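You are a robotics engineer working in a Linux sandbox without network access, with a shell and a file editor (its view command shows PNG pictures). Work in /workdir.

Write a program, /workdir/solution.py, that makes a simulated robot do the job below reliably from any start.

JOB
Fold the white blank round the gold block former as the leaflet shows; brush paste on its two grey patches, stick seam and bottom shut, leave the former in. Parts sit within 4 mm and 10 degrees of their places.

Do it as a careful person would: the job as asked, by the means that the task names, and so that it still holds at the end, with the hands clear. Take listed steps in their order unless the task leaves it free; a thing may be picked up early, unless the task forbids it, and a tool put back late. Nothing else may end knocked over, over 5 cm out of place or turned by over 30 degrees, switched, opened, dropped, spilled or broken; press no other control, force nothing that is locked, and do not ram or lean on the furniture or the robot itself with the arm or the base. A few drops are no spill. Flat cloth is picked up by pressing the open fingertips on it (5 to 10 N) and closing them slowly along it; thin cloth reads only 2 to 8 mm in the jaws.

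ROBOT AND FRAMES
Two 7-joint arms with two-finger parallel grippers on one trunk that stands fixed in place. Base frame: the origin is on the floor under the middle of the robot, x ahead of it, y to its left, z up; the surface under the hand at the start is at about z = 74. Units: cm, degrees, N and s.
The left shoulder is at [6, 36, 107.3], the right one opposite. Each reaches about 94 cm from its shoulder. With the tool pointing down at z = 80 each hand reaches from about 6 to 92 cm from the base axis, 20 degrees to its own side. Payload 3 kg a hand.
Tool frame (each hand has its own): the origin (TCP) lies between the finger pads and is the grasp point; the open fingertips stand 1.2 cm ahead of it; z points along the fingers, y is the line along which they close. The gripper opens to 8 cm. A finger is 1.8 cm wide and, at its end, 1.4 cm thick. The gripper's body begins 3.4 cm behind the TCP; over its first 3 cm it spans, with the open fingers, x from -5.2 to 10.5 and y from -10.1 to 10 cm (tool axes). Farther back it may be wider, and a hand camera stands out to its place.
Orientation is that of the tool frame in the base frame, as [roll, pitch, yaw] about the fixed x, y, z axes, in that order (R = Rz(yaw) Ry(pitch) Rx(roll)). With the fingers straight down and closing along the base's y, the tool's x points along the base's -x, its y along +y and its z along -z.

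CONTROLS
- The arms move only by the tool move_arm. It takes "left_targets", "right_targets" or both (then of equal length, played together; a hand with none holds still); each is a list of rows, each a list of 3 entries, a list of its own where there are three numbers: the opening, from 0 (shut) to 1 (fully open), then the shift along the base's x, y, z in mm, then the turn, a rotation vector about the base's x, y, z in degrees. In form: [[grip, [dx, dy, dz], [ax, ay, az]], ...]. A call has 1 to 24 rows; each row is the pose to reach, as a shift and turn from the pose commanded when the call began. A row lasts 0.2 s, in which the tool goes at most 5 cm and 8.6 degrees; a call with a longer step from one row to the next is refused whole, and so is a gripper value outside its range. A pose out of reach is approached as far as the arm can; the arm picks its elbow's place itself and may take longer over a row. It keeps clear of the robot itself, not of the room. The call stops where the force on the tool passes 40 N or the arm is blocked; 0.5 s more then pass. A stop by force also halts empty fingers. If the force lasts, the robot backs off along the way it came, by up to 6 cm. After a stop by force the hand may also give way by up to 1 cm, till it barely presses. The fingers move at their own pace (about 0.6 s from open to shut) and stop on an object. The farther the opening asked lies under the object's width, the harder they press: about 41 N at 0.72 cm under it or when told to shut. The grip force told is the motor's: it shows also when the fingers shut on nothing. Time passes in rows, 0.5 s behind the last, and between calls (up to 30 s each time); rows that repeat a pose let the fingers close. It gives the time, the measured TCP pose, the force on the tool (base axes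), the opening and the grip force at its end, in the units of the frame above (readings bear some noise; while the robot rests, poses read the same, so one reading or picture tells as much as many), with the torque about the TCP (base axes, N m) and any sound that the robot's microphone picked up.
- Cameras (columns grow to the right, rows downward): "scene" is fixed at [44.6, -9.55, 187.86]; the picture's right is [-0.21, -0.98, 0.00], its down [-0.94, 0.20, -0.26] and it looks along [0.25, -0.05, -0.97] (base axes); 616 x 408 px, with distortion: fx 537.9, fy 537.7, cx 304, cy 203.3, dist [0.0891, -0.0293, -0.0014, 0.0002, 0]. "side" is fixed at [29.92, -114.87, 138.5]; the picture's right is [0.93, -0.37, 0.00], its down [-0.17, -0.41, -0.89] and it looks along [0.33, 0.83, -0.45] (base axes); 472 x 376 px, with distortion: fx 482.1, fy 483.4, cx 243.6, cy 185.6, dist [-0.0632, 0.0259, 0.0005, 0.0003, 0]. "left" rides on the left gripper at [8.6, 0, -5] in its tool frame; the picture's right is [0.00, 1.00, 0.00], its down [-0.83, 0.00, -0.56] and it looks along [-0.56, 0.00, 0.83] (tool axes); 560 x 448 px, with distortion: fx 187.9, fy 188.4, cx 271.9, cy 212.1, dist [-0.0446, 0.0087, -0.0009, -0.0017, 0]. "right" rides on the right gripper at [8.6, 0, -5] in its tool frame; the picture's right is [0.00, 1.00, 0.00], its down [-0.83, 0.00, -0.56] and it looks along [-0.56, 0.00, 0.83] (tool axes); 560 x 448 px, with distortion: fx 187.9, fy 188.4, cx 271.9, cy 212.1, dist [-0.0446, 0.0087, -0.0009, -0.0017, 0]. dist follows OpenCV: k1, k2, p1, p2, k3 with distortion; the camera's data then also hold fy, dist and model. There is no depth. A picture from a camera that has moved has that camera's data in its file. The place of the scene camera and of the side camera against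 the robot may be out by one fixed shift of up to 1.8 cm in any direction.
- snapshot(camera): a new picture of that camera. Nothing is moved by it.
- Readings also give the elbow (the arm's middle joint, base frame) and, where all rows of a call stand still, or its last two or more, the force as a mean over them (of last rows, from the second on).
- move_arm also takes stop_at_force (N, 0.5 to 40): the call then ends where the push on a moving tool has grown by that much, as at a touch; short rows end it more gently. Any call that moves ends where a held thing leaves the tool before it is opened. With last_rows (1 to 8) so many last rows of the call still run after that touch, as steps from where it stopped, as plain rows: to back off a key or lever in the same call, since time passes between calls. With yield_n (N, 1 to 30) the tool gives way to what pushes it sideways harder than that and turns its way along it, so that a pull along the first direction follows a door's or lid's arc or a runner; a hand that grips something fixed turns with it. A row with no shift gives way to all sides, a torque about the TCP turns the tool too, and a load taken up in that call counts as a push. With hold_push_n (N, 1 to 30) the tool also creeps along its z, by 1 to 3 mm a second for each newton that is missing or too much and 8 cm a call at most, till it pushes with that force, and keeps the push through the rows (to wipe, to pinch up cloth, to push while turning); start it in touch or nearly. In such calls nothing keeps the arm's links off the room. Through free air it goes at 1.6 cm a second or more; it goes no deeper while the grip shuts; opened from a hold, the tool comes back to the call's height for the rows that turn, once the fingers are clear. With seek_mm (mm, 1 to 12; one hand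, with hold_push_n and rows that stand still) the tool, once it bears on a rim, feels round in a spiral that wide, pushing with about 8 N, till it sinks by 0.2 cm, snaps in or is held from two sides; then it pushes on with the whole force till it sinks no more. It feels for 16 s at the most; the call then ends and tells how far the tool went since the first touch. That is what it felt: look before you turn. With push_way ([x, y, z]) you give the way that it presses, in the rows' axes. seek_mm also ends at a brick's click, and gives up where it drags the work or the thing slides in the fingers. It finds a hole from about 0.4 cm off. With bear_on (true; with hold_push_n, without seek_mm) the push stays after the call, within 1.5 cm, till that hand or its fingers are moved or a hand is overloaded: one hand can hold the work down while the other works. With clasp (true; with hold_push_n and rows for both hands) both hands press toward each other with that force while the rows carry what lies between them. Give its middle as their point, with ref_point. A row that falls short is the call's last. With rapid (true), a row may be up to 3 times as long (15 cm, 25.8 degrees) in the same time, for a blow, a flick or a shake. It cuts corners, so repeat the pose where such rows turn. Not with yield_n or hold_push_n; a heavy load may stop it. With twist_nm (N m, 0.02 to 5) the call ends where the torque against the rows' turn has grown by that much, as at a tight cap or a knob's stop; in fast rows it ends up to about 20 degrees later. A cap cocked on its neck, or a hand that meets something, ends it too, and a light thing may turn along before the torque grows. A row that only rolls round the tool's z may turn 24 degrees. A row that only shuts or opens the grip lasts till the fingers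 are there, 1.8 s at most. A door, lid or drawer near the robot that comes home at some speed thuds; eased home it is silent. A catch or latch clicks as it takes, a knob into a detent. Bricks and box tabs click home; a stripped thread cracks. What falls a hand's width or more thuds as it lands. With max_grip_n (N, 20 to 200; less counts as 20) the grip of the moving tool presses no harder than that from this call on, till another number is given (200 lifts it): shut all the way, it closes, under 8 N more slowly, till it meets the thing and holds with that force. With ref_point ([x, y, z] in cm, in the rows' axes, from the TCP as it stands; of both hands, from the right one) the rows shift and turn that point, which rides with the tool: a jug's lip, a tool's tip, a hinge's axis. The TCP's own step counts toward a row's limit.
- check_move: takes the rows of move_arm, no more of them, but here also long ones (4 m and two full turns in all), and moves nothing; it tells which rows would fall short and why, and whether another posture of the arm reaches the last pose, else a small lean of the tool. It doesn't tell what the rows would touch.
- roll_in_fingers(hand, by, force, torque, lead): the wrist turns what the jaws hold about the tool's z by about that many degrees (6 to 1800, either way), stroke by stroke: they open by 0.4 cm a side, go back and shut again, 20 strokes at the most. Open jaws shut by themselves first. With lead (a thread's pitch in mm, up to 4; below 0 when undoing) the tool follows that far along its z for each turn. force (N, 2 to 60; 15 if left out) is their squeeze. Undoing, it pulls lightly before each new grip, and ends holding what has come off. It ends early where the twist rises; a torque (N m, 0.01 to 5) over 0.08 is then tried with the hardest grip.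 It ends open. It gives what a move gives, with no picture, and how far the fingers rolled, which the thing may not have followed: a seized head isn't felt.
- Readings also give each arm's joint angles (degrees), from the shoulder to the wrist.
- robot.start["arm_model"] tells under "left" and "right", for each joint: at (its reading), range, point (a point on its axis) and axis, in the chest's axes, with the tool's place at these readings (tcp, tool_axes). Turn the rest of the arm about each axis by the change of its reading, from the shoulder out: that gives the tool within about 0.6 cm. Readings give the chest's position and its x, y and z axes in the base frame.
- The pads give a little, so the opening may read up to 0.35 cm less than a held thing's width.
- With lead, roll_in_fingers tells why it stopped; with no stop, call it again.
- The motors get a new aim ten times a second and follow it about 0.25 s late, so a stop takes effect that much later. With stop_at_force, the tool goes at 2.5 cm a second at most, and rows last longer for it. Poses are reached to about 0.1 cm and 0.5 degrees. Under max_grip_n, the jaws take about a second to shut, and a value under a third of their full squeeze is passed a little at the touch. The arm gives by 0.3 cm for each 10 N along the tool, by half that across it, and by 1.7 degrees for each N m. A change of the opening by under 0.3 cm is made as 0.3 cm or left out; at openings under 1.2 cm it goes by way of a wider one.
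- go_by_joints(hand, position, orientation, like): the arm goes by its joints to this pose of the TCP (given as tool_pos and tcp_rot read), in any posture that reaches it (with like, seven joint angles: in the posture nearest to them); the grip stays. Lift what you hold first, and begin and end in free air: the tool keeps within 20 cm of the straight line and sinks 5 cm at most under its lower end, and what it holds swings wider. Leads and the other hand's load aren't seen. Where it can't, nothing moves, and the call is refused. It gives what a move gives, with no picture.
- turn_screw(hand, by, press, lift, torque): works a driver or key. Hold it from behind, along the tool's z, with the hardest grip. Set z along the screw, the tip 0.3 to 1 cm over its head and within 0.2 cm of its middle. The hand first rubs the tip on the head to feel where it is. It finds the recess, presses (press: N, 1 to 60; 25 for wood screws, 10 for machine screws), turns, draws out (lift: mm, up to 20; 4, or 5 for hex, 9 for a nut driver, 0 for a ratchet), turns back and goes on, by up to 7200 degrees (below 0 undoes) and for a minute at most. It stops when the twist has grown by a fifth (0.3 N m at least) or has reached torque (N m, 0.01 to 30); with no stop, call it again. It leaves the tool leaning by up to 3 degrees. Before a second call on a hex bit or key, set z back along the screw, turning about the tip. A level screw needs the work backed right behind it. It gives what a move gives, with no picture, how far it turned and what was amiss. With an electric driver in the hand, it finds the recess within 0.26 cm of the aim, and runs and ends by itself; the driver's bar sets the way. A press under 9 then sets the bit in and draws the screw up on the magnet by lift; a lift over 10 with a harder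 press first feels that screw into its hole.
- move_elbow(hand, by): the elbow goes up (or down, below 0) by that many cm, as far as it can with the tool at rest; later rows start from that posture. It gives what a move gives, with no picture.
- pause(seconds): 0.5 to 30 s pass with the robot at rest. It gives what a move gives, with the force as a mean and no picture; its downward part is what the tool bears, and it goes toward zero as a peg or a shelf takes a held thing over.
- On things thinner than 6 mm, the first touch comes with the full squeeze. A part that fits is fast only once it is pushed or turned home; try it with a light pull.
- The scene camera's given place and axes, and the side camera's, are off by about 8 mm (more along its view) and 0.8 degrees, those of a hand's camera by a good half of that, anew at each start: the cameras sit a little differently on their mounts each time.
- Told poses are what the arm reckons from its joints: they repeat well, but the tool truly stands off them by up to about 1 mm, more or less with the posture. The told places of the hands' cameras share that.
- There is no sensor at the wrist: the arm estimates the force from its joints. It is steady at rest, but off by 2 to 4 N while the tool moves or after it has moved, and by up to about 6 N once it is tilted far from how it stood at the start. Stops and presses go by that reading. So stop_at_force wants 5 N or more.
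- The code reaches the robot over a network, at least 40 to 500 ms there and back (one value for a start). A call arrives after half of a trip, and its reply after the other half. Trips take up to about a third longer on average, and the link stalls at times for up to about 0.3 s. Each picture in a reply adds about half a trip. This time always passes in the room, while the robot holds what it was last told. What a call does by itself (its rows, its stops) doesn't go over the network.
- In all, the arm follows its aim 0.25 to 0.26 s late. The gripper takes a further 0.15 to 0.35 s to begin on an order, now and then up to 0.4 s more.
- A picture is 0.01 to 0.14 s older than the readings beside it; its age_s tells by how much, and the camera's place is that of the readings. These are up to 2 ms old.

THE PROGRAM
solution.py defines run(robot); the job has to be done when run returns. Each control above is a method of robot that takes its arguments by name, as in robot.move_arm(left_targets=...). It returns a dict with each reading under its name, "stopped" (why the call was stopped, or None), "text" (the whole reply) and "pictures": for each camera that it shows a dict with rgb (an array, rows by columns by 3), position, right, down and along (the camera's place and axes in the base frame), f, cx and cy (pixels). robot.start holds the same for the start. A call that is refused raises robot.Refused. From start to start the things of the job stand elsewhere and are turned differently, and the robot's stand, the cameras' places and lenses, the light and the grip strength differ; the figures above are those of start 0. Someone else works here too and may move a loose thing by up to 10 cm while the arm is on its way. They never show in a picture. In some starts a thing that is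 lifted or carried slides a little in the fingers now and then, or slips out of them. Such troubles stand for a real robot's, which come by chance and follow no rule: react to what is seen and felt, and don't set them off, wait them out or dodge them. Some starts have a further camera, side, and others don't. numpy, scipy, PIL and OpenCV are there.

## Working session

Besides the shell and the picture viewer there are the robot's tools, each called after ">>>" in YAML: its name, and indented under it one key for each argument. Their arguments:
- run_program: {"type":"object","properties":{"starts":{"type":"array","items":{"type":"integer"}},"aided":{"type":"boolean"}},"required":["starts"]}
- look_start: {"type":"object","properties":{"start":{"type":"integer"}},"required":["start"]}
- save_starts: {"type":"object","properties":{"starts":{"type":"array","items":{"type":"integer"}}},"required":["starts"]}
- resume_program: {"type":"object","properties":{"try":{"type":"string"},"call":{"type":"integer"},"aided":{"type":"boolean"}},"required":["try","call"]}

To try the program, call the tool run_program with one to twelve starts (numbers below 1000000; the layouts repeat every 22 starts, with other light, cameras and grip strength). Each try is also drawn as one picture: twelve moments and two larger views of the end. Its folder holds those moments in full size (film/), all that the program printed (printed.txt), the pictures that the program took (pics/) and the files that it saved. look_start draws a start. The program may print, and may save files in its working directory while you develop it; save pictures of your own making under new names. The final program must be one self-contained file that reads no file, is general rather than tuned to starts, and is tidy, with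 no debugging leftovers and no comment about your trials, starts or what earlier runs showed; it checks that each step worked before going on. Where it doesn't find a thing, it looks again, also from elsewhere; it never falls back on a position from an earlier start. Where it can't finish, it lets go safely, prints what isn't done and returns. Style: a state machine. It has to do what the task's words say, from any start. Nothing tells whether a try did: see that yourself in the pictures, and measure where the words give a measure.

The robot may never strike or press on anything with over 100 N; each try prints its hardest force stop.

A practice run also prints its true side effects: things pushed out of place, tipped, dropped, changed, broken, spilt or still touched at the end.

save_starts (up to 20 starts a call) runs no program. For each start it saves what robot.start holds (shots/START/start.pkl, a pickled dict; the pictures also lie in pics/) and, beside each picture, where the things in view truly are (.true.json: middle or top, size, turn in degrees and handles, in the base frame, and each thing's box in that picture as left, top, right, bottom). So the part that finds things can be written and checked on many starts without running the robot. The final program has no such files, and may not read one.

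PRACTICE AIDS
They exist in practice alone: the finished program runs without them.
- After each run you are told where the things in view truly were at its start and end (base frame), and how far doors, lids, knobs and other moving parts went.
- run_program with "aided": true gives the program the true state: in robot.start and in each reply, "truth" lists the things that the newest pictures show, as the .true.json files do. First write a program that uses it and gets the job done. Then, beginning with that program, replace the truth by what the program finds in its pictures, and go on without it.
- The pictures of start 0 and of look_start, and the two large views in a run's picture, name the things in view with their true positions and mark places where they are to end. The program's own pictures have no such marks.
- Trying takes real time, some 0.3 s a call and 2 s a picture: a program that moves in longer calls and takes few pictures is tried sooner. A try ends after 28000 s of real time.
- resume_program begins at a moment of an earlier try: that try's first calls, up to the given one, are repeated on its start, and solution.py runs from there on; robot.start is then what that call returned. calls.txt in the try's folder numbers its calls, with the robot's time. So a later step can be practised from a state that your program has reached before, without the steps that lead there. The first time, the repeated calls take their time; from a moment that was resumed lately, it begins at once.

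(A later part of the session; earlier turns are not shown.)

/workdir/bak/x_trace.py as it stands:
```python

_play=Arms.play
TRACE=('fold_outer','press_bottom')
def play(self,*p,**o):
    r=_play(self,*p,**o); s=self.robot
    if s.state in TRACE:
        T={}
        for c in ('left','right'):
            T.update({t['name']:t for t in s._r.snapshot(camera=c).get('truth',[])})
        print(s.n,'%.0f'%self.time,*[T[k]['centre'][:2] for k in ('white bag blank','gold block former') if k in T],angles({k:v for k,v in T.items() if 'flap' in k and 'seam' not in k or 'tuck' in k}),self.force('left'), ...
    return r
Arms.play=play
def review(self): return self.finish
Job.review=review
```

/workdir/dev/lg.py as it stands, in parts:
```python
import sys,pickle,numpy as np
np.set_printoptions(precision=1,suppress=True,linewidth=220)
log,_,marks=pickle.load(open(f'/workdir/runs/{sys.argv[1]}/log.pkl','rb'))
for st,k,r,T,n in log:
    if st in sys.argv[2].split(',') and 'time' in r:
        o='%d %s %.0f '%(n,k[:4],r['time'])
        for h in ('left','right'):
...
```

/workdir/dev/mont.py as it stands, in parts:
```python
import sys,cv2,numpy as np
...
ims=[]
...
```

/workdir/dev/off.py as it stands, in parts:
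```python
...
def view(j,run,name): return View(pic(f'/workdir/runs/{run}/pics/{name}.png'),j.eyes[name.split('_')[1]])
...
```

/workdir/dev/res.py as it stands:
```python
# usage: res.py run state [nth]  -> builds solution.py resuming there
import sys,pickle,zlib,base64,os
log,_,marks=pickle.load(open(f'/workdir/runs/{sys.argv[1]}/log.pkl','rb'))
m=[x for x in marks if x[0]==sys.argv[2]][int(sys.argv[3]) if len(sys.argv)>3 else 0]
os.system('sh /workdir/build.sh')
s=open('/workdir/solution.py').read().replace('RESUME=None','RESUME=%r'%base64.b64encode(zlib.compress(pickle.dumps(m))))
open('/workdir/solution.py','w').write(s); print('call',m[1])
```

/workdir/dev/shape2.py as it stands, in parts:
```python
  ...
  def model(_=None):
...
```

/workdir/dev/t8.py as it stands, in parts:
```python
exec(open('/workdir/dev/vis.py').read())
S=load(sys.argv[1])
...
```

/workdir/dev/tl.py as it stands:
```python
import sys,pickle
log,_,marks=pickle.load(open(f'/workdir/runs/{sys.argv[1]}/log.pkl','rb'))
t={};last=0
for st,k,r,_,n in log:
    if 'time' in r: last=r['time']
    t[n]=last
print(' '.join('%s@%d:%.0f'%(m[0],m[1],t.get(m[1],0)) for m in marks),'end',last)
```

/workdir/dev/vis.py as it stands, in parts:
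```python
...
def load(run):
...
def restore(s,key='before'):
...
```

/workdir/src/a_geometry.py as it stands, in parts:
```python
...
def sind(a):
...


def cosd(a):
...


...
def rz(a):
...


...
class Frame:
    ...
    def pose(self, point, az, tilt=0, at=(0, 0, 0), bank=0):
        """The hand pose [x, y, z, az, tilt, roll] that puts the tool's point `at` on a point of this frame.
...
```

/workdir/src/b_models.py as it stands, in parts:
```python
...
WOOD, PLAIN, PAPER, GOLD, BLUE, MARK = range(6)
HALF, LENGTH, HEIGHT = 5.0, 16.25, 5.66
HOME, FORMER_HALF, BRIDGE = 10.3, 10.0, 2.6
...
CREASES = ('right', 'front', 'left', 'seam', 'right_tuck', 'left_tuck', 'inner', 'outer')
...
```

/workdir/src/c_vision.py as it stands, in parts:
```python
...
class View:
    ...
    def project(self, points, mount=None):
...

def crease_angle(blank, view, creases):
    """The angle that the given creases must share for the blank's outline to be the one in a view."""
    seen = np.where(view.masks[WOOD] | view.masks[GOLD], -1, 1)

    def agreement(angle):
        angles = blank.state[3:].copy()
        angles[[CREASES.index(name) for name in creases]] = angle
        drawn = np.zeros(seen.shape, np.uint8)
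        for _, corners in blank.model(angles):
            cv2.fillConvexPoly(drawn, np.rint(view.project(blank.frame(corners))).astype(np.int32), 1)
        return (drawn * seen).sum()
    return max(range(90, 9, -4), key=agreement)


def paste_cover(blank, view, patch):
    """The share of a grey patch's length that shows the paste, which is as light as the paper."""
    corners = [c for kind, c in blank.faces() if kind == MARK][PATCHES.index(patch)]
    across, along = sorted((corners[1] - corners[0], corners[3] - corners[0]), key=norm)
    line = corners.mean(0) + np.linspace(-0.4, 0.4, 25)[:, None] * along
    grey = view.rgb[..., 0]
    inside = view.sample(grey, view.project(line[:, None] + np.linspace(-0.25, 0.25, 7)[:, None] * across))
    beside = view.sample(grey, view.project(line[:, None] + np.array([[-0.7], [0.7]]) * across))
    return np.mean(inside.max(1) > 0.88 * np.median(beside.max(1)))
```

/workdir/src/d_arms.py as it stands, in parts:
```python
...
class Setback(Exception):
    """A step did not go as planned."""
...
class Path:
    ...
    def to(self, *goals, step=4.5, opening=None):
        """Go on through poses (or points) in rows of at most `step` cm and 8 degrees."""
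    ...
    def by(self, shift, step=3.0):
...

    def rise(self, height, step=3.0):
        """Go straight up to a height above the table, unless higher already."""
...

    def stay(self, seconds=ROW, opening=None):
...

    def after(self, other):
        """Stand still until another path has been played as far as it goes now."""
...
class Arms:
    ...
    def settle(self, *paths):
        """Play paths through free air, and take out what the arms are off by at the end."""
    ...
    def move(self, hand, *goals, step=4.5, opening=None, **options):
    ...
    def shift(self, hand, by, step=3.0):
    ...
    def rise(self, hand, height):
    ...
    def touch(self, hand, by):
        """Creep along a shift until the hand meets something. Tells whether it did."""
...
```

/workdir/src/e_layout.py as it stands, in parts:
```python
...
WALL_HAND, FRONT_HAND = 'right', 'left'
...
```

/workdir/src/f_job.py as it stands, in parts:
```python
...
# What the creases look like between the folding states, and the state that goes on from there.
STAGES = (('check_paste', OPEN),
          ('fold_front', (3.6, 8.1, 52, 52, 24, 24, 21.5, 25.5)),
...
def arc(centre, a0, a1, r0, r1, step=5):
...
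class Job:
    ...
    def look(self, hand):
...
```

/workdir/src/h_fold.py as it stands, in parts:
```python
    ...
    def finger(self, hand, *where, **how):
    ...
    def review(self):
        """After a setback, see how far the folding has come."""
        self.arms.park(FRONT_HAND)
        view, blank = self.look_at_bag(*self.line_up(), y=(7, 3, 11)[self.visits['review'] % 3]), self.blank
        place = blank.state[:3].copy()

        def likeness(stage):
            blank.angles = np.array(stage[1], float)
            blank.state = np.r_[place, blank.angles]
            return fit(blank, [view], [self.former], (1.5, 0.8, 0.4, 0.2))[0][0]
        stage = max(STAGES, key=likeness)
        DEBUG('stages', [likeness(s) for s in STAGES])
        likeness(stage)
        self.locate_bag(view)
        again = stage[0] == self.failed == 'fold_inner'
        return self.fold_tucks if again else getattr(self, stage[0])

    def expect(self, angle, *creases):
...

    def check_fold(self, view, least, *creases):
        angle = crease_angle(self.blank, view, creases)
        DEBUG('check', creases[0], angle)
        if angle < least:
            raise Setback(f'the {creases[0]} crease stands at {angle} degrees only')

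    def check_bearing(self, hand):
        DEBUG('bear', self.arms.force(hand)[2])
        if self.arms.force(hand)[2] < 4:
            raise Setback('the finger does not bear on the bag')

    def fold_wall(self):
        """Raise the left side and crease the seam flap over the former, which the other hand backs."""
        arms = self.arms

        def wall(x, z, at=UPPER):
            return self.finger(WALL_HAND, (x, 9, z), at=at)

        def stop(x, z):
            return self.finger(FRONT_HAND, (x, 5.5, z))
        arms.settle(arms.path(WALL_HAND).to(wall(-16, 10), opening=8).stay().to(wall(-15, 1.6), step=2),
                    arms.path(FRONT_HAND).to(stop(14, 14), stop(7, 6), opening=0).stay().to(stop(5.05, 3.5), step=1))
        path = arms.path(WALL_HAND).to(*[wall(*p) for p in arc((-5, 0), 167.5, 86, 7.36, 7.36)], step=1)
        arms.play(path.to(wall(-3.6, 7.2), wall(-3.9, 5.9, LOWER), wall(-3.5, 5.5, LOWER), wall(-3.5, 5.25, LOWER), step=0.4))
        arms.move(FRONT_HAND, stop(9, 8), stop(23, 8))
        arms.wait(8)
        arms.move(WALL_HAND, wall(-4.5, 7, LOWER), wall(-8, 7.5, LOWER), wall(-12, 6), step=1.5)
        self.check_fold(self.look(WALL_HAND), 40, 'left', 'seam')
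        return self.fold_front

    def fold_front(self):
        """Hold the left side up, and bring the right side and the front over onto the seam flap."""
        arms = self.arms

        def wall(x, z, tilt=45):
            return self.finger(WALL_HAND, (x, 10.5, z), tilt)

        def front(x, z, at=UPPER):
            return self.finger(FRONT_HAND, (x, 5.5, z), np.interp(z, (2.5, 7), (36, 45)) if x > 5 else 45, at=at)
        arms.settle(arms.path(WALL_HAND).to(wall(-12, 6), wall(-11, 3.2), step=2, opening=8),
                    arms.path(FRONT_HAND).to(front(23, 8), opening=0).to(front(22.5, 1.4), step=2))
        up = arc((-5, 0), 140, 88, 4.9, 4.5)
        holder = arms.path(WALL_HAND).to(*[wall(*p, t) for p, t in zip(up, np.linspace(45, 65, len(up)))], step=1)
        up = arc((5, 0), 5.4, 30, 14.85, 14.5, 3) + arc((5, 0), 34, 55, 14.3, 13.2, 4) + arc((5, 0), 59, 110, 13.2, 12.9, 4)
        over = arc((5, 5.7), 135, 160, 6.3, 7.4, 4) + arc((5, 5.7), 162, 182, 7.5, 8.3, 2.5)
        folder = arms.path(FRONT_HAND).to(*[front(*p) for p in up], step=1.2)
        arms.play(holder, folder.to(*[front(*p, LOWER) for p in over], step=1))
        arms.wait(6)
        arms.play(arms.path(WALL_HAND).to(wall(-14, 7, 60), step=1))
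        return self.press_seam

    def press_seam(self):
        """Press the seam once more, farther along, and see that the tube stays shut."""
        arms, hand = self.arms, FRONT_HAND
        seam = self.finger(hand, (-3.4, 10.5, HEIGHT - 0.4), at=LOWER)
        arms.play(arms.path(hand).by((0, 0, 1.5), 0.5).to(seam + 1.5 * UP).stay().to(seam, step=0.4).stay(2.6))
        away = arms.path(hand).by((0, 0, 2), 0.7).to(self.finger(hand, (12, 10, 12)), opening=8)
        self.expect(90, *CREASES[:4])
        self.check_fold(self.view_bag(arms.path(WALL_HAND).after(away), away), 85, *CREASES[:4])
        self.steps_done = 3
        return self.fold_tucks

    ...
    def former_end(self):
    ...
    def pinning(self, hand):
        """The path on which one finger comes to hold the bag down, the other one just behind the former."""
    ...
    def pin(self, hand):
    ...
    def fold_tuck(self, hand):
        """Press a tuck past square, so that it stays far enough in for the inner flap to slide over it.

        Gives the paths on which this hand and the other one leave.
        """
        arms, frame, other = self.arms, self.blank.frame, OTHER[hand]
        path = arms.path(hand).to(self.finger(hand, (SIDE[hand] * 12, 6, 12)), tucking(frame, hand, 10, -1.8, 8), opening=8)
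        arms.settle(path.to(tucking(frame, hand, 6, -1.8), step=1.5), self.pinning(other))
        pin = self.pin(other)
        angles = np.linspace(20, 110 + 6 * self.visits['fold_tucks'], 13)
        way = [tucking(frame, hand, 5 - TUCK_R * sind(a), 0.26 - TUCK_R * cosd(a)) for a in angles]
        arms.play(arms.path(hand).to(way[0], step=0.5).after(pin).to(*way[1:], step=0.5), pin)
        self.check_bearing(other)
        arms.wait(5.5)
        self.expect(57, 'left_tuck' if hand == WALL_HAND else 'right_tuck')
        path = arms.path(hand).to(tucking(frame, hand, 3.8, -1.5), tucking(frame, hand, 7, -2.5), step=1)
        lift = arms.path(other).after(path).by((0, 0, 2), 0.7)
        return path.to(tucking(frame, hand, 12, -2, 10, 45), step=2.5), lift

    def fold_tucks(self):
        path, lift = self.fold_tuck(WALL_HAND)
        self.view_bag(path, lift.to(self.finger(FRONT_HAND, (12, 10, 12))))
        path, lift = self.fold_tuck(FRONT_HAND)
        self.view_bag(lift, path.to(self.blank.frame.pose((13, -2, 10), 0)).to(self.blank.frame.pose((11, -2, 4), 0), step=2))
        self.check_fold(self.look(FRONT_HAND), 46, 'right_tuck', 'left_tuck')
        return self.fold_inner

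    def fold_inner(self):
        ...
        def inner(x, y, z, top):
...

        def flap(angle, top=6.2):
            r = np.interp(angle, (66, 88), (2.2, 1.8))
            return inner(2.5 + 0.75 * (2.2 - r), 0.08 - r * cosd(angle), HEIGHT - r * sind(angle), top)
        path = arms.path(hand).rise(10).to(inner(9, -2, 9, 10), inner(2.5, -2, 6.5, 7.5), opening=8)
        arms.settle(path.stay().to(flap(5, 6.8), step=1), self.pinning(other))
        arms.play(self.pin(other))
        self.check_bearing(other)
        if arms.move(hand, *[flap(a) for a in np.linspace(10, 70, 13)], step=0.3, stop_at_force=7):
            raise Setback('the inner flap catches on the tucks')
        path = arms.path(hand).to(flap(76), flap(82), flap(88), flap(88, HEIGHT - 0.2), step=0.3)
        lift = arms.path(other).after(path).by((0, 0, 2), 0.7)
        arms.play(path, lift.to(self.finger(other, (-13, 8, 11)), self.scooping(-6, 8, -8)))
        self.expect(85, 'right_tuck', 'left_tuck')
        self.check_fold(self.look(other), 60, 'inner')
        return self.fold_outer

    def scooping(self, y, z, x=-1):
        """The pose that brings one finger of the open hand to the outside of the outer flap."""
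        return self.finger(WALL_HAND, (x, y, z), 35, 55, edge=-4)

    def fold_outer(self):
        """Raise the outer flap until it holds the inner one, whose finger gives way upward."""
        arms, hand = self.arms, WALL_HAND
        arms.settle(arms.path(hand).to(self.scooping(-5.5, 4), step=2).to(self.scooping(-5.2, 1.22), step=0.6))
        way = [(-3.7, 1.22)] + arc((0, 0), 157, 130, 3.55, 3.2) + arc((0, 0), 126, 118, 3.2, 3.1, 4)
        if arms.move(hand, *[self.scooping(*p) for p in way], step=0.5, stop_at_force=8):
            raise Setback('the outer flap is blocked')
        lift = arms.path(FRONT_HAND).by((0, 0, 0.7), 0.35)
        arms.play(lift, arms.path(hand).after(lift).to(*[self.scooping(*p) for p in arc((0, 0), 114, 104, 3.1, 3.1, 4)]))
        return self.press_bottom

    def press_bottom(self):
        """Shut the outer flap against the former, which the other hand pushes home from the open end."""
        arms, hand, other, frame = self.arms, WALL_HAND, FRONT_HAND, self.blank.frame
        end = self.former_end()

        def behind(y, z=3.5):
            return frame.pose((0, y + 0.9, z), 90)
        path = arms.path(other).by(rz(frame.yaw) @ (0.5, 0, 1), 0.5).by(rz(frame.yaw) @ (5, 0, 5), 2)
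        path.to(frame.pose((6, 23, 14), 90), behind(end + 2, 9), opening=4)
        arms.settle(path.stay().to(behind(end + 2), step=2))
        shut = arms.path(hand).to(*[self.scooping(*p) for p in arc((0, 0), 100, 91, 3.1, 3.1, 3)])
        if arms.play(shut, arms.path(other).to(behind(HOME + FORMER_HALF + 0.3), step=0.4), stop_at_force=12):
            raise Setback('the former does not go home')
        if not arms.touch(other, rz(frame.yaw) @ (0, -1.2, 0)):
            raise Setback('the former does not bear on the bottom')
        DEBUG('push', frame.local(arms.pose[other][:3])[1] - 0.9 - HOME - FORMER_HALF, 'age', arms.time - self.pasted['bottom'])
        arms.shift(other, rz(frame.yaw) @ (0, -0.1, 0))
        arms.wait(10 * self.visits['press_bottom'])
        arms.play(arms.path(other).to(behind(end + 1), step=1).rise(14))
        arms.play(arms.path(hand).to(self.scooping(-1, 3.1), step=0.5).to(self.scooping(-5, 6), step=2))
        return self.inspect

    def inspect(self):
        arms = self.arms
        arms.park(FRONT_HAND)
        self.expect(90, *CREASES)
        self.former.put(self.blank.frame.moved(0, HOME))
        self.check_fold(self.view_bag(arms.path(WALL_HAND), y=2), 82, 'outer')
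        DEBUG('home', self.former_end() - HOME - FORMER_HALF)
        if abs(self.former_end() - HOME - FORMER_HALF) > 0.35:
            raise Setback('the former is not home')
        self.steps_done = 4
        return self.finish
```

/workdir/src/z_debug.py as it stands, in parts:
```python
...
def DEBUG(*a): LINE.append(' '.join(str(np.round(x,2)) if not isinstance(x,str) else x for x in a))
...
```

View /workdir/pics/m.png

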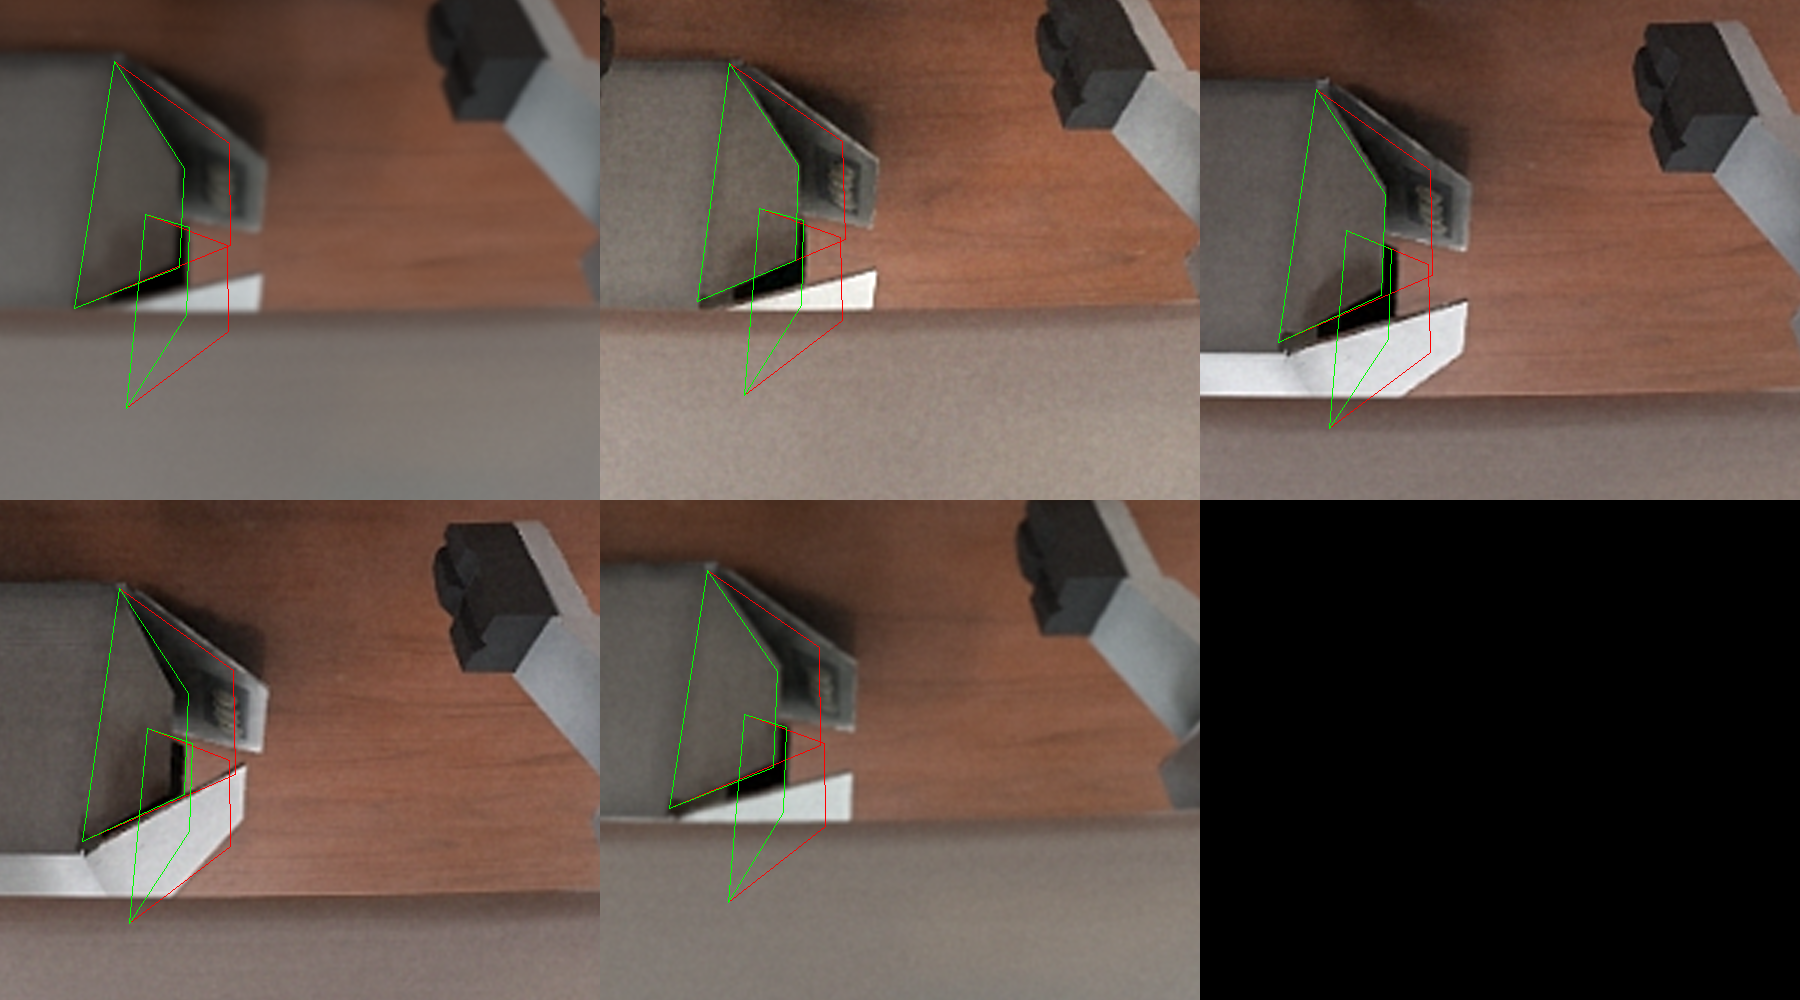

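```bash
cd /workdir; python3 - <<'E'
s=open('src/h_fold.py').read()
a=s.index("        def flap(angle, top=6.2):"); b=s.index("    def scooping")
s=s[:a]+'''        def flap(angle, top=6.2):
            r, x = (np.interp(angle, (66, 90), ends) for ends in ((2.2, 1.6), (2.5, 3.25)))
            return inner(x, 0.08 - r * cosd(angle), HEIGHT - r * sind(angle), top)
        path = arms.path(hand).rise(10).to(inner(9, -2, 9, 10), inner(2.5, -2, 6.5, 7.5), opening=8)
        arms.settle(path.stay().to(flap(5, 6.8), step=1), self.pinning(other))
        arms.play(self.pin(other))
        self.check_bearing(other)
        if arms.move(hand, *[flap(a) for a in np.linspace(10, 70, 13)], step=0.3, stop_at_force=7):
            raise Setback('the inner flap catches on the tucks')
        path = arms.path(hand).to(*[flap(a) for a in (77, 84, 90, 95)], flap(95, HEIGHT - 0.35), step=0.3)
        lift = arms.path(other).after(path).by((0, 0, 2), 0.7)
        arms.play(path, lift.to(self.finger(other, (-13, 8, 11)), self.scooping(-6, 8, -8)))
        self.check_bearing(hand)
        self.expect(85, 'right_tuck', 'left_tuck', 'inner')
        self.check_fold(self.look(other), 45, 'inner')
        return self.fold_outer

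'''+s[b:]
a=s.index("    def fold_outer"); b=s.index("        DEBUG('push'")
s=s[:a]+'''    def fold_outer(self):
        """Raise the outer flap past the finger on the inner one, while the bag is still held down."""
        arms, hand = self.arms, WALL_HAND
        arms.settle(arms.path(hand).to(self.scooping(-5.5, 4), step=2).to(self.scooping(-5.2, 1.22), step=0.6))
        way = [(-3.7, 1.22)] + arc((0, 0), 157, 130, 3.55, 3.2) + arc((0, 0), 126, 98, 3.2, 3.1, 4)
        if arms.move(hand, *[self.scooping(*p) for p in way], step=0.5, stop_at_force=8):
            raise Setback('the outer flap is blocked')
        arms.play(arms.path(hand).to(*[self.scooping(*p) for p in arc((0, 0), 95, 91, 3.1, 3.1, 2)]).stay(2))
        return self.press_bottom

    def press_bottom(self):
        """Push the former home from the open end, against the finger on the outer flap."""
        arms, hand, other, frame = self.arms, WALL_HAND, FRONT_HAND, self.blank.frame
        end = self.former_end()

        def behind(y, z=3.5):
            return frame.pose((0, y + 0.9, z), 90)
        path = arms.path(other).by(rz(frame.yaw) @ (1, 0, 1), 0.5).by(rz(frame.yaw) @ (5, 0, 5), 2)
        arms.settle(path.to(frame.pose((6, 23, 14), 90), behind(end + 2.5, 7.5), opening=4))
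        if arms.move(other, behind(end + 2.5), behind(HOME + FORMER_HALF + 0.4), step=0.5, stop_at_force=14):
            raise Setback('the former does not go home')
        if not arms.touch(other, rz(frame.yaw) @ (0, -1.3, 0)):
            raise Setback('the former does not bear on the bottom')
'''+s[b:]
a=s.index("    def check_fold"); b=s.index("    def check_bearing")
s=s[:a]+'''    def check_fold(self, view, slack, *creases):
        """See that the table shows where the paper would be if these creases stood at a slack angle."""
        DEBUG(creases[0], bared(self.blank, view, creases, slack))
        if bared(self.blank, view, creases, slack) < 0.25:
            raise Setback(f'the {creases[0]} crease is not folded')

'''+s[b:]
s=s.replace("        self.check_fold(self.look(WALL_HAND), 40, 'left', 'seam')","        self.expect(52, 'left', 'seam')\n        self.check_fold(self.look(WALL_HAND), 25, 'left', 'seam')")
s=s.replace("away), away), 85, *CREASES[:4])","away), away), 75, *CREASES[:4])")
s=s.replace("        self.check_fold(self.look(FRONT_HAND), 46, 'right_tuck', 'left_tuck')","        view = self.look(FRONT_HAND)\n        for tuck in ('right_tuck', 'left_tuck'):\n            self.check_fold(view, 24, tuck)")
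s=s.replace("y=2), 82, 'outer')","y=2), 65, 'outer')")
open('src/h_fold.py','w').write(s)
s=open('src/c_vision.py').read()
a=s.index("def crease_angle"); b=s.index("def paste_cover")
s=s[:a]+'''def bared(blank, view, creases, angle):
    """The share of table seen in the part of a view that the blank would hide only with these creases at an angle."""
    def drawn(angles):
        mask = np.zeros(view.rgb.shape[:2], np.uint8)
        for _, corners in blank.model(angles):
            cv2.fillConvexPoly(mask, np.rint(view.project(blank.frame(corners))).astype(np.int32), 1)
        return mask > 0
    angles = blank.state[3:]
    part = drawn(np.where(np.isin(CREASES, creases), angle, angles)) & ~drawn(angles)
    return view.masks[WOOD][part].sum() / max(part.sum(), 1)


'''+s[b:]
open('src/c_vision.py','w').write(s)
E
cat > /tmp/b.py <<'E'
exec(open('/workdir/dev/vis.py').read())
for n in (44,45,46,47,48,49,51):
    S=load('047_start%d'%n); o=[]; seen=set()
    for s in S:
        k=(s['state'],s['hand'])
        if k in seen: continue
        th,v=restore(s,'after'); b=th[0]
        def ex(a,*c):
            for x in c: b.state[3+CREASES.index(x)]=a
        if k==('check_paste','right'): ex(52,'left','seam'); o+=['wall-',bared(b,v,('left','seam'),25)]
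        elif k==('fold_wall','right'): ex(52,'left','seam'); o+=['wall',bared(b,v,('left','seam'),25)]
        elif k==('press_seam','right'): o+=['seam',bared(b,v,CREASES[:4],75)]; ex(90,*CREASES[4:]); o+=['outer-',bared(b,v,('outer',),65)]
        elif k==('fold_tucks','left'): o+=['tucks',bared(b,v,('right_tuck',),24),bared(b,v,('left_tuck',),24)]
        elif k==('fold_inner','right'): ex(85,'inner','left_tuck','right_tuck'); o+=['inner',bared(b,v,('inner',),45),bared(b,v,('inner',),30)]
        elif k==('inspect','right'): o+=['outer',bared(b,v,('outer',),65)]
        else: continue
        seen.add(k)
    print(n,*[x if isinstance(x,str) else '%.2f'%x for x in o])
E
python3 /tmp/b.py; cp bak/x_trace.py src/x_test.py; python3 dev/res.py 047_start44 fold_inner
```

```text
44 wall- 0.03 wall 0.99 seam 0.83 outer- 0.00 tucks 1.00 0.97 inner 0.46 0.51
45 wall- 0.03 wall 1.00 seam 0.85 outer- 0.00 tucks 1.00 0.98 inner 0.56 0.59 outer 0.00
46 wall- 0.04 wall 0.99 seam 0.84 outer- 0.00 tucks 1.00 1.00 inner 0.53 0.57
47 wall- 0.02 wall 0.98 seam 0.80 outer- 0.00 tucks 1.00 1.00 inner 0.51 0.57 outer 0.00
48 wall- 0.03 wall 0.99 seam 0.79 outer- 0.00 tucks 1.00 1.00 inner 0.40 0.46 outer 0.00
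49 wall- 0.03 wall 1.00 seam 0.82 outer- 0.00 tucks 0.99 0.96 inner 0.50 0.54 outer 0.00
51 wall- 0.03 wall 1.00 seam 0.84 outer- 0.00 tucks 1.00 0.96 inner 0.54 0.59 outer 0.00
call 142
```

>>> resume_program:
  try: "047_start44"
  call: 142
  aided: true

```text
start 44: the program ran to its end; ended at 393 s after 46 calls; force stops 0; side effects: none; picture: runs/049_start44/film.png
truly, at the start (base frame, cm): white bag blank middle [67.2, -24.6, 74.0], turned -131.0 degrees; gold block former middle [81.4, 3.1, 76.6], turned -22.0 degrees; blue banded bundle middle [79.5, 21.2, 75.1], turned -90.0 degrees; press board middle [65.8, 29.2, 74.8], turned -90.0 degrees; red banded bundle middle [79.5, 29.2, 75.1], turned -90.0 degrees; white bag blank inner bottom flap middle [49.8, -29.9, 76.0], turned to 21.5 degrees (shut 90.0, open 0.0); white bag blank front middle [57.1, -36.3, 75.4], turned to 8.1 degrees (shut 90.0, open 0.0); white bag blank right tuck middle [55.2, -24.4, 74.8], turned to 24.0 degrees (shut 90.0, open 0.0); wing nut middle [89.6, 18.9, 76.0], turned 0.0 degrees; white bag blank right side middle [62.2, -30.6, 74.2], turned to 3.6 degrees (shut 90.0, open 0.0); wing nut middle [89.6, 25.9, 76.0], turned 0.0 degrees; green banded bundle middle [79.5, 37.2, 75.1], turned -90.0 degrees; white bag blank outer bottom flap middle [59.8, -18.2, 74.9], turned to 25.5 degrees (shut 90.0, open 0.0); parts rail middle [89.6, 28.7, 75.2], turned -90.0 degrees; washer middle [89.6, 32.7, 75.9], turned -90.0 degrees; white bag blank left tuck middle [65.2, -12.8, 75.2], turned to 24.0 degrees (shut 90.0, open 0.0)
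truly, at the end (base frame, cm): white bag blank middle [47.9, -3.8, 74.0], turned 90.0 degrees; gold block former middle [45.7, -3.9, 76.7], turned 90.0 degrees
truly, parts that move: white bag blank inner bottom flap turns from 90 (shut) to 0 (open) degrees: 21.5 at the start, 21.5 to 88.7 on the way, 88.5 at the end; white bag blank front turns from 90 (shut) to 0 (open) degrees: 8.1 at the start, 8 to 90 on the way, 89.7 at the end; white bag blank right tuck turns from 90 (shut) to 0 (open) degrees: 24 at the start, 24 to 104.1 on the way, 88.5 at the end; white bag blank right side turns from 90 (shut) to 0 (open) degrees: 3.6 at the start, 2.4 to 91.4 on the way, 90.5 at the end; white bag blank outer bottom flap turns from 90 (shut) to 0 (open) degrees: 25.5 at the start, 22.7 to 88.3 on the way, 87.8 at the end; white bag blank left tuck turns from 90 (shut) to 0 (open) degrees: 24 at the start, 24 to 97.3 on the way, 88.5 at the end; white bag blank left side turns from 90 (shut) to 0 (open) degrees: 11 at the start, 11 to 91.3 on the way, 89.9 at the end; white bag blank seam flap turns from 90 (shut) to 0 (open) degrees: 22 at the start, 22 to 91.7 on the way, 90.1 at the end
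fold_inner t=336 {bear 14.7; bear 6.7; inner 0.57} err[-0.11 -0.12 -0.85] FinW[ 0.05 11.13  0.  ] ibf=82 lt=85 rt=85
150 339 [47.6, -3.8] [44.6, -3.8] ibf=81 lt=85 obf=23 rt=85 [0.9 0.1 6.4] [-1.  -0.3  2.5]
151 341 [47.6, -3.8] [44.6, -3.8] ibf=81 lt=85 obf=23 rt=85 [0.8 0.3 6.5] [-0.6 -0.1  2.3]
152 346 [47.6, -3.8] [44.6, -3.8] ibf=86 lt=87 obf=80 rt=87 [-0.7  0.2  6.1] [ 1.3 -2.   1.1]
153 350 [47.6, -3.8] [44.6, -3.8] ibf=89 lt=89 obf=88 rt=89 [-0.8  0.2  6.1] [ 0.5 -1.8  2.1]
155 357 [47.5, -3.8] [44.5, -3.8] ibf=88 lt=88 obf=88 rt=88 [-1.   0.1 -0.4] [-0.5 -0.3  2.5]
156 358 [47.5, -3.8] [44.5, -3.8] ibf=88 lt=88 obf=88 rt=88 [-0.1  0.1  0.1] [-1.5  0.3  2. ]
157 363 [47.6, -3.8] [45.3, -3.8] ibf=88 lt=88 obf=88 rt=88 [-1.5  2.1 -1.3] [-0.9  0.1  2.1]
158 366 [47.9, -3.8] [45.7, -3.9] ibf=88 lt=88 obf=88 rt=88 [-1.3  0.9  0.3] [-0.5  0.1  1.3]
159 367 [47.9, -3.8] [45.7, -3.9] ibf=88 lt=88 obf=88 rt=88 [-3.   1.5  0.4] [0.  0.  1.6]
161 380 [47.9, -3.8] [45.7, -3.9] ibf=88 lt=88 obf=88 rt=88 [-0.1  0.  -0.1] [-1.3  0.1  1.8]
162 383 [47.9, -3.8] [45.7, -3.9] ibf=88 lt=88 obf=88 rt=88 [-0.1  0.   0.1] [-1.4  0.1  0.3]
inspect t=389 {push -0.04 age 168.1; outer 0.88; home 0.17} err[-0.02 -0.05  0.14] FinW[-0.1  10.33  0.  ] 
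The bag is folded and stuck, with the former in it.
```

```bash
cd /workdir; rm src/x_test.py; python3 - <<'E'
s=open('src/h_fold.py').read()
s=s.replace("arc((0, 0), 95, 91, 3.1, 3.1, 2)]).stay(2))","arc((0, 0), 95, 88.5, 3.1, 3.1, 3)]).stay(2))")
s=s.replace("arms.shift(other, rz(frame.yaw) @ (0, -0.1, 0))","arms.shift(other, rz(frame.yaw) @ (0, -0.2, 0))")
s=s.replace("creases, slack) < 0.25","creases, slack) < 0.2")
s=s.replace("self.check_fold(self.look(other), 45, 'inner')","self.check_fold(self.look(other), 35, 'inner')")
open('src/h_fold.py','w').write(s)
E
head -12 runs/047_start46/printed.txt | cut -c1-220; python3 dev/tl.py 047_start46; python3 dev/tl.py 047_start50
cat > /tmp/b.py <<'E'
exec(open('/workdir/dev/vis.py').read())
for run in ('047_start46','047_start50'):
  for s in load(run):
    if s['state'] in('take_brush','stroke','dip','find_brush'):
        b=s['T'].get('paste pot brush'); p=s['T'].get('paste pot')
        print(run[-2:],s['n'],s['state'],s['file'][-13:-4],b and (b['centre'],b['tilt'],b['yaw']),p and p['centre'][:2])
E
python3 /tmp/b.py | awk '{k=$5$6$7$8$9; if(k!=l||$3!=m) print; l=k; m=$3}'
```

```text
   TEXT 63 ['heard: thud', 'stopped in row 11 (right hand): the held thing left the tool; the commanded pose is now the measured one']
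stroke: the move ended early: stopped in row 11 (right hand): the held thing left the tool; the commanded pose is now the measured one
find_brush: the brush is not to be seen
find_brush t=171 true [78.0, -29.6, 76.1] 103
find_brush t=204 {brush [ 78.08 -30.06  76.18] 97.92 -12.8} true [78.0, -29.6, 76.1] 103
   TEXT 127 ['heard: thud']
find_brush t=248 {brush [ 76.5  -32.13  76.19] 179.74 13.97} true [77.0, -32.1, 76.1] 103
find_brush t=294 {brush [ 75.16 -32.02  76.01] -0.94 14.24} true [74.7, -32.0, 76.1] 103
   TEXT 169 ['stopped in row 5 (right hand): the held thing left the tool; the commanded pose is now the measured one']
lift_brush: the move ended early: stopped in row 5 (right hand): the held thing left the tool; the commanded pose is now the measured one
find_brush t=327 {brush [ 72.19 -32.05  76.15] -1.39 14.94} true [71.7, -32.0, 76.1] 103
check_paste t=366 {paste [0. 0.]} err[-0.   -0.03 -0.34] FinW[-0.02 10.43  0.  ] 
survey@0:0 choose@22:37 seat@22:37 choose@40:74 seat@40:74 choose@54:91 take_brush@54:91 stroke@62:102 retreat@63:104 find_brush@63:104 retreat@103:171 find_brush@103:171 move_brush@122:204 find_brush@130:231 move_brush@142:248 find_brush@151:276 lift_brush@163:294 retreat@169:306 find_brush@170:308 lift_brush@182:327 dip@189:346 check_paste@196:358 take_brush@199:366 stroke@209:384 dip@215:398 stroke@220:409 dip@225:420 check_paste@231:432 fold_wall@234:438 fold_front@242:463 press_seam@249:488 fold_tucks@252:495 fold_inner@266:536 fold_outer@272:554 press_bottom@275:562 retreat@279:572 review@281:576 fold_inner@286:588 retreat@292:602 review@294:606 fold_tucks@300:618 retreat@307:639 retreat@308:640 retreat@309:641 end 647.5
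survey@0:0 choose@22:34 seat@22:34 choose@39:71 take_brush@39:71 stroke@46:81 retreat@47:84 find_brush@47:84 move_brush@59:101 find_brush@67:134 move_brush@100:189 find_brush@107:210 lift_brush@119:228 dip@124:241 find_brush@131:253 retreat@135:259 find_brush@135:259 retreat@139:264 find_brush@139:264 retreat@143:268 find_brush@143:268 retreat@147:273 find_brush@147:273 retreat@151:278 find_brush@151:278 retreat@155:282 find_brush@155:282 retreat@159:287 find_brush@159:287 retreat@163:291 find_brush@163:291 retreat@167:296 end 299.7
46 57 take_brush 072_right ([80.3, -48.9, 80.8], 0, -96.0) [80.3, -48.9]
46 67 find_brush 084_right ([78.0, -29.6, 76.1], 103, 138.0) [80.3, -48.9]
46 84 find_brush 105_right None None
46 91 find_brush 113_right ([78.0, -29.6, 76.1], 103, 138.0) None
46 98 find_brush 121_right None None
46 107 find_brush 131_right ([78.0, -29.6, 76.1], 103, 138.0) [80.3, -48.9]
46 134 find_brush 163_right ([77.0, -32.1, 76.1], 103, 35.0) [80.3, -48.9]
46 155 find_brush 187_right ([74.7, -32.0, 76.1], 103, -146.0) [80.3, -48.9]
46 174 find_brush 208_right ([71.7, -32.0, 76.1], 103, -147.0) [80.3, -48.9]
46 191 dip 227_right ([76.5, -38.7, 87.7], 7, 102.0) [80.3, -48.9]
46 196 dip 233_right ([80.4, -49.2, 81.1], 7, 104.0) [80.3, -48.9]
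46 204 take_brush 242_right ([80.4, -49.2, 81.1], 7, 104.0) [80.3, -48.9]
46 211 stroke 249_right ([52.5, 18.0, 88.3], 8, -159.0) None
46 217 dip 256_right ([80.4, -48.8, 87.8], 8, 105.0) [80.3, -48.9]
46 222 stroke 261_right ([58.0, -2.1, 87.3], 7, -159.0) None
46 227 dip 267_right ([80.2, -48.2, 87.8], 8, 105.0) [80.2, -48.5]
46 231 dip 271_right ([80.2, -48.1, 80.8], 0, 108.0) [80.2, -48.0]
50 42 take_brush 054_right ([64.0, -46.7, 80.8], 0, -66.0) [64.0, -46.7]
50 51 find_brush 065_right ([64.1, -12.4, 76.1], 103, -123.0) [64.0, -46.7]
50 71 find_brush 091_right ([65.0, -16.8, 76.1], 103, 58.0) [64.0, -46.7]
50 111 find_brush 138_right ([65.1, -16.8, 76.1], 103, 58.0) [64.0, -46.7]
50 126 dip 155_right ([60.2, -36.3, 87.9], 9, -25.0) [64.0, -46.7]
50 131 dip 161_right ([64.1, -46.7, 80.8], 0, -22.0) [64.0, -46.7]
50 135 find_brush 165_right ([64.1, -46.7, 80.8], 0, -22.0) [64.0, -46.7]
```

```bash
cd /workdir; P=runs/047_start46/pics; Q=runs/047_start50/pics; ls $P | grep png | sed -n '15,50p' | tr '\n' ' '; echo; ls $Q | grep png | sed -n '15,60p' | tr '\n' ' '; python3 dev/mont.py pics/m.png 3 0.9 $P/084_right.png $P/089_right.png $P/091_right.png $P/093_right.png $P/233_right.png $Q/161_right.png $Q/165_right.png $Q/065_right.png $Q/054_right.png 2>&1 | tail -1; python3 dev/lg.py 047_start46 move_brush,lift_brush right | cut -c1-120; grep -n "" runs/047_start46/calls.txt | sed -n '123,130p;164,170p' | cut -c1-100
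```

```text
030_right.png 051_right.png 054_right.png 068_right.png 072_right.png 074_right.png 084_right.png 088_right.png 090_right.png 094_right.png 096_right.png 099_right.png 102_right.png 105_right.png 107_right.png 111_right.png 113_right.png 115_right.png 119_right.png 121_right.png 123_right.png 127_right.png 131_right.png 135_right.png 137_right.png 141_right.png 143_right.png 145_right.png 149_right.png 163_right.png 167_right.png 169_right.png 172_right.png 187_right.png 191_right.png 193_right.png 
031_right.png 051_right.png 054_right.png 057_right.png 065_right.png 069_right.png 071_right.png 075_right.png 091_right.png 095_right.png 097_right.png 101_right.png 103_right.png 105_right.png 109_right.png 111_right.png 113_right.png 117_right.png 119_right.png 121_right.png 125_right.png 138_right.png 141_right.png 144_right.png 147_right.png 155_right.png 161_right.png 165_right.png 170_right.png 174_right.png 178_right.png 182_right.png 187_right.png 191_right.png 195_right.png 200_right.png 
123 move 212 | [ 78.  -29.7  94.6] [ 2.3 -0.5 -1.1] [-2 38  9 81 -7 61  1] 
124 move 213 | [ 78.  -29.6  84.5] [0.4 0.  0.7] [-1 47  8 83 -8 51  1] 
125 move 214 | [ 78.  -29.7  84.7] [0.5 1.4 0.7] [-1 46  8 83 -7 51  1] 
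126 move 217 | [ 78.  -29.7  78.7] [ 0.5 -1.   0.6] [-1 53  7 82 -8 46  1] 
127 move 219 | [ 78.1 -29.6  79.1] [0.3 1.7 6.8] [-1 52  8 82 -8 46  1] 
128 move 224 | [ 75.9 -32.   79.7] [1.4 0.5 1.1] [10 48 -8 89  9 44 88] 
129 move 227 | [ 76.1 -32.   79.1] [ 0.6  0.6 -0.2] [10 49 -8 88  9 43 88] stopped in row 10 (r
130 move 231 | [ 75.9 -32.   96. ] [-0.6  0.1  1.3] [ 12  33 -11  88   7  59  90] 
143 move 254 | [ 76.9 -32.2  94.6] [ 0.6 -1.3  1.1] [-15  39  23  84 -16  62 -78] 
144 move 256 | [ 77.  -32.2  84.6] [ 1.1  0.3 -0.1] [-13  47  20  85 -19  52 -77] 
145 move 256 | [ 76.9 -32.1  84.6] [ 2.1  0.4 -0.4] [-13  47  20  86 -19  52 -77] 
146 move 259 | [ 76.9 -32.1  78.6] [-0.8  1.3  0.8] [-12  53  19  84 -20  48 -76] 
147 move 261 | [ 76.9 -32.1  78.6] [-0.7  1.   1. ] [-12  53  19  84 -20  48 -76] 
148 move 267 | [ 76.2 -31.9  86.8] [0.1 0.2 0.2] [ 8 41 -5 90  4 50 52] 
149 move 269 | [ 76.  -32.   79.7] [ 0.5 -0.3 -0.9] [ 13  48 -11  89  12  44  87] 
150 move 272 | [ 76.  -31.9  78.5] [2.3 0.4 3.6] [ 13  50 -11  88  12  44  87] 
151 move 276 | [ 76.  -32.   95.9] [ 0.7  0.5 -0.2] [ 13  34 -12  88   8  60  89] 
164 move 298 | [ 71.7 -32.   93.6] [ 1.5 -0.9  0.9] [ -2  22   5 116  -8  24  10] 
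165 move 300 | [ 71.8 -32.   79.6] [0.9 2.6 0.9] [  1  39   1 114 -10  10  13] 
166 move 301 | [ 71.7 -32.   79.6] [1.2 1.5 0.1] [  1  38   1 114 -10  10  13] 
167 move 303 | [ 71.7 -31.9  75.6] [1.8 0.2 1.3] [  2  44   0 112 -10   7  14] 
168 move 305 | [ 71.7 -32.   75.6] [ 2.2 -0.6  1.2] [  2  44   0 112 -10   6  14] 
169 move 306 | [ 71.7 -32.   82. ] [ 1.  -0.1  0.1] [  1  35   2 115 -10  12  12] stopped in row 5 (ri
183 move 332 | [ 68.8 -32.   93.6] [2.5 0.  0.2] [  1  18   3 123  -6  22  10] 
184 move 334 | [ 68.8 -32.   79.5] [2.1 0.2 0.4] [  2  36   0 120 -11   6  14] 
185 move 335 | [ 68.8 -31.9  79.7] [ 0.8  0.7 -0.3] [  3  35   0 120 -11   6  14] 
186 move 337 | [ 68.8 -31.9  75.6] [0.8 0.1 1.4] [  4  41  -1 118 -11   3  15] 
187 move 339 | [ 68.8 -31.9  75.6] [0.8 0.1 1.3] [  4  41  -1 118 -11   3  15] 
188 move 344 | [ 60.9 -23.1  94. ] [0.9 0.7 0.7] [-12  13  25 125  -1  42 -67] 
189 move 346 | [ 58.  -19.9  94. ] [ 0.  -0.8  0.7] [-11  11  28 127  -8  44 -87] 
123:123 211.6 s move_arm
124:124 213.0 s move_arm
125:125 214.0 s move_arm
126:126 217.0 s move_arm
127:127 218.7 s move_arm
128:128 224.1 s move_arm
129:129 227.0 s move_arm
130:130 230.6 s move_arm
164:164 298.2 s move_arm
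165:165 300.0 s move_arm
166:166 300.9 s move_arm
167:167 303.1 s move_arm
168:168 304.9 s move_arm
169:169 306.4 s move_arm
170:170 308.0 s move_arm
```

```bash
cd /workdir; P=runs/047_start46/pics; Q=runs/047_start50/pics; python3 dev/mont.py pics/m.png 3 0.9 $P/084_right.png@0,0,560,330 $P/088_right.png@0,0,560,330 $P/090_right.png@0,0,560,330 $P/094_right.png@0,0,560,330 $P/233_right.png@0,0,560,330 $Q/161_right.png@0,0,560,330 $Q/165_right.png@0,0,560,330 $Q/095_right.png@0,0,560,330 $Q/054_right.png@0,0,560,330
```

```text
(no output)
```

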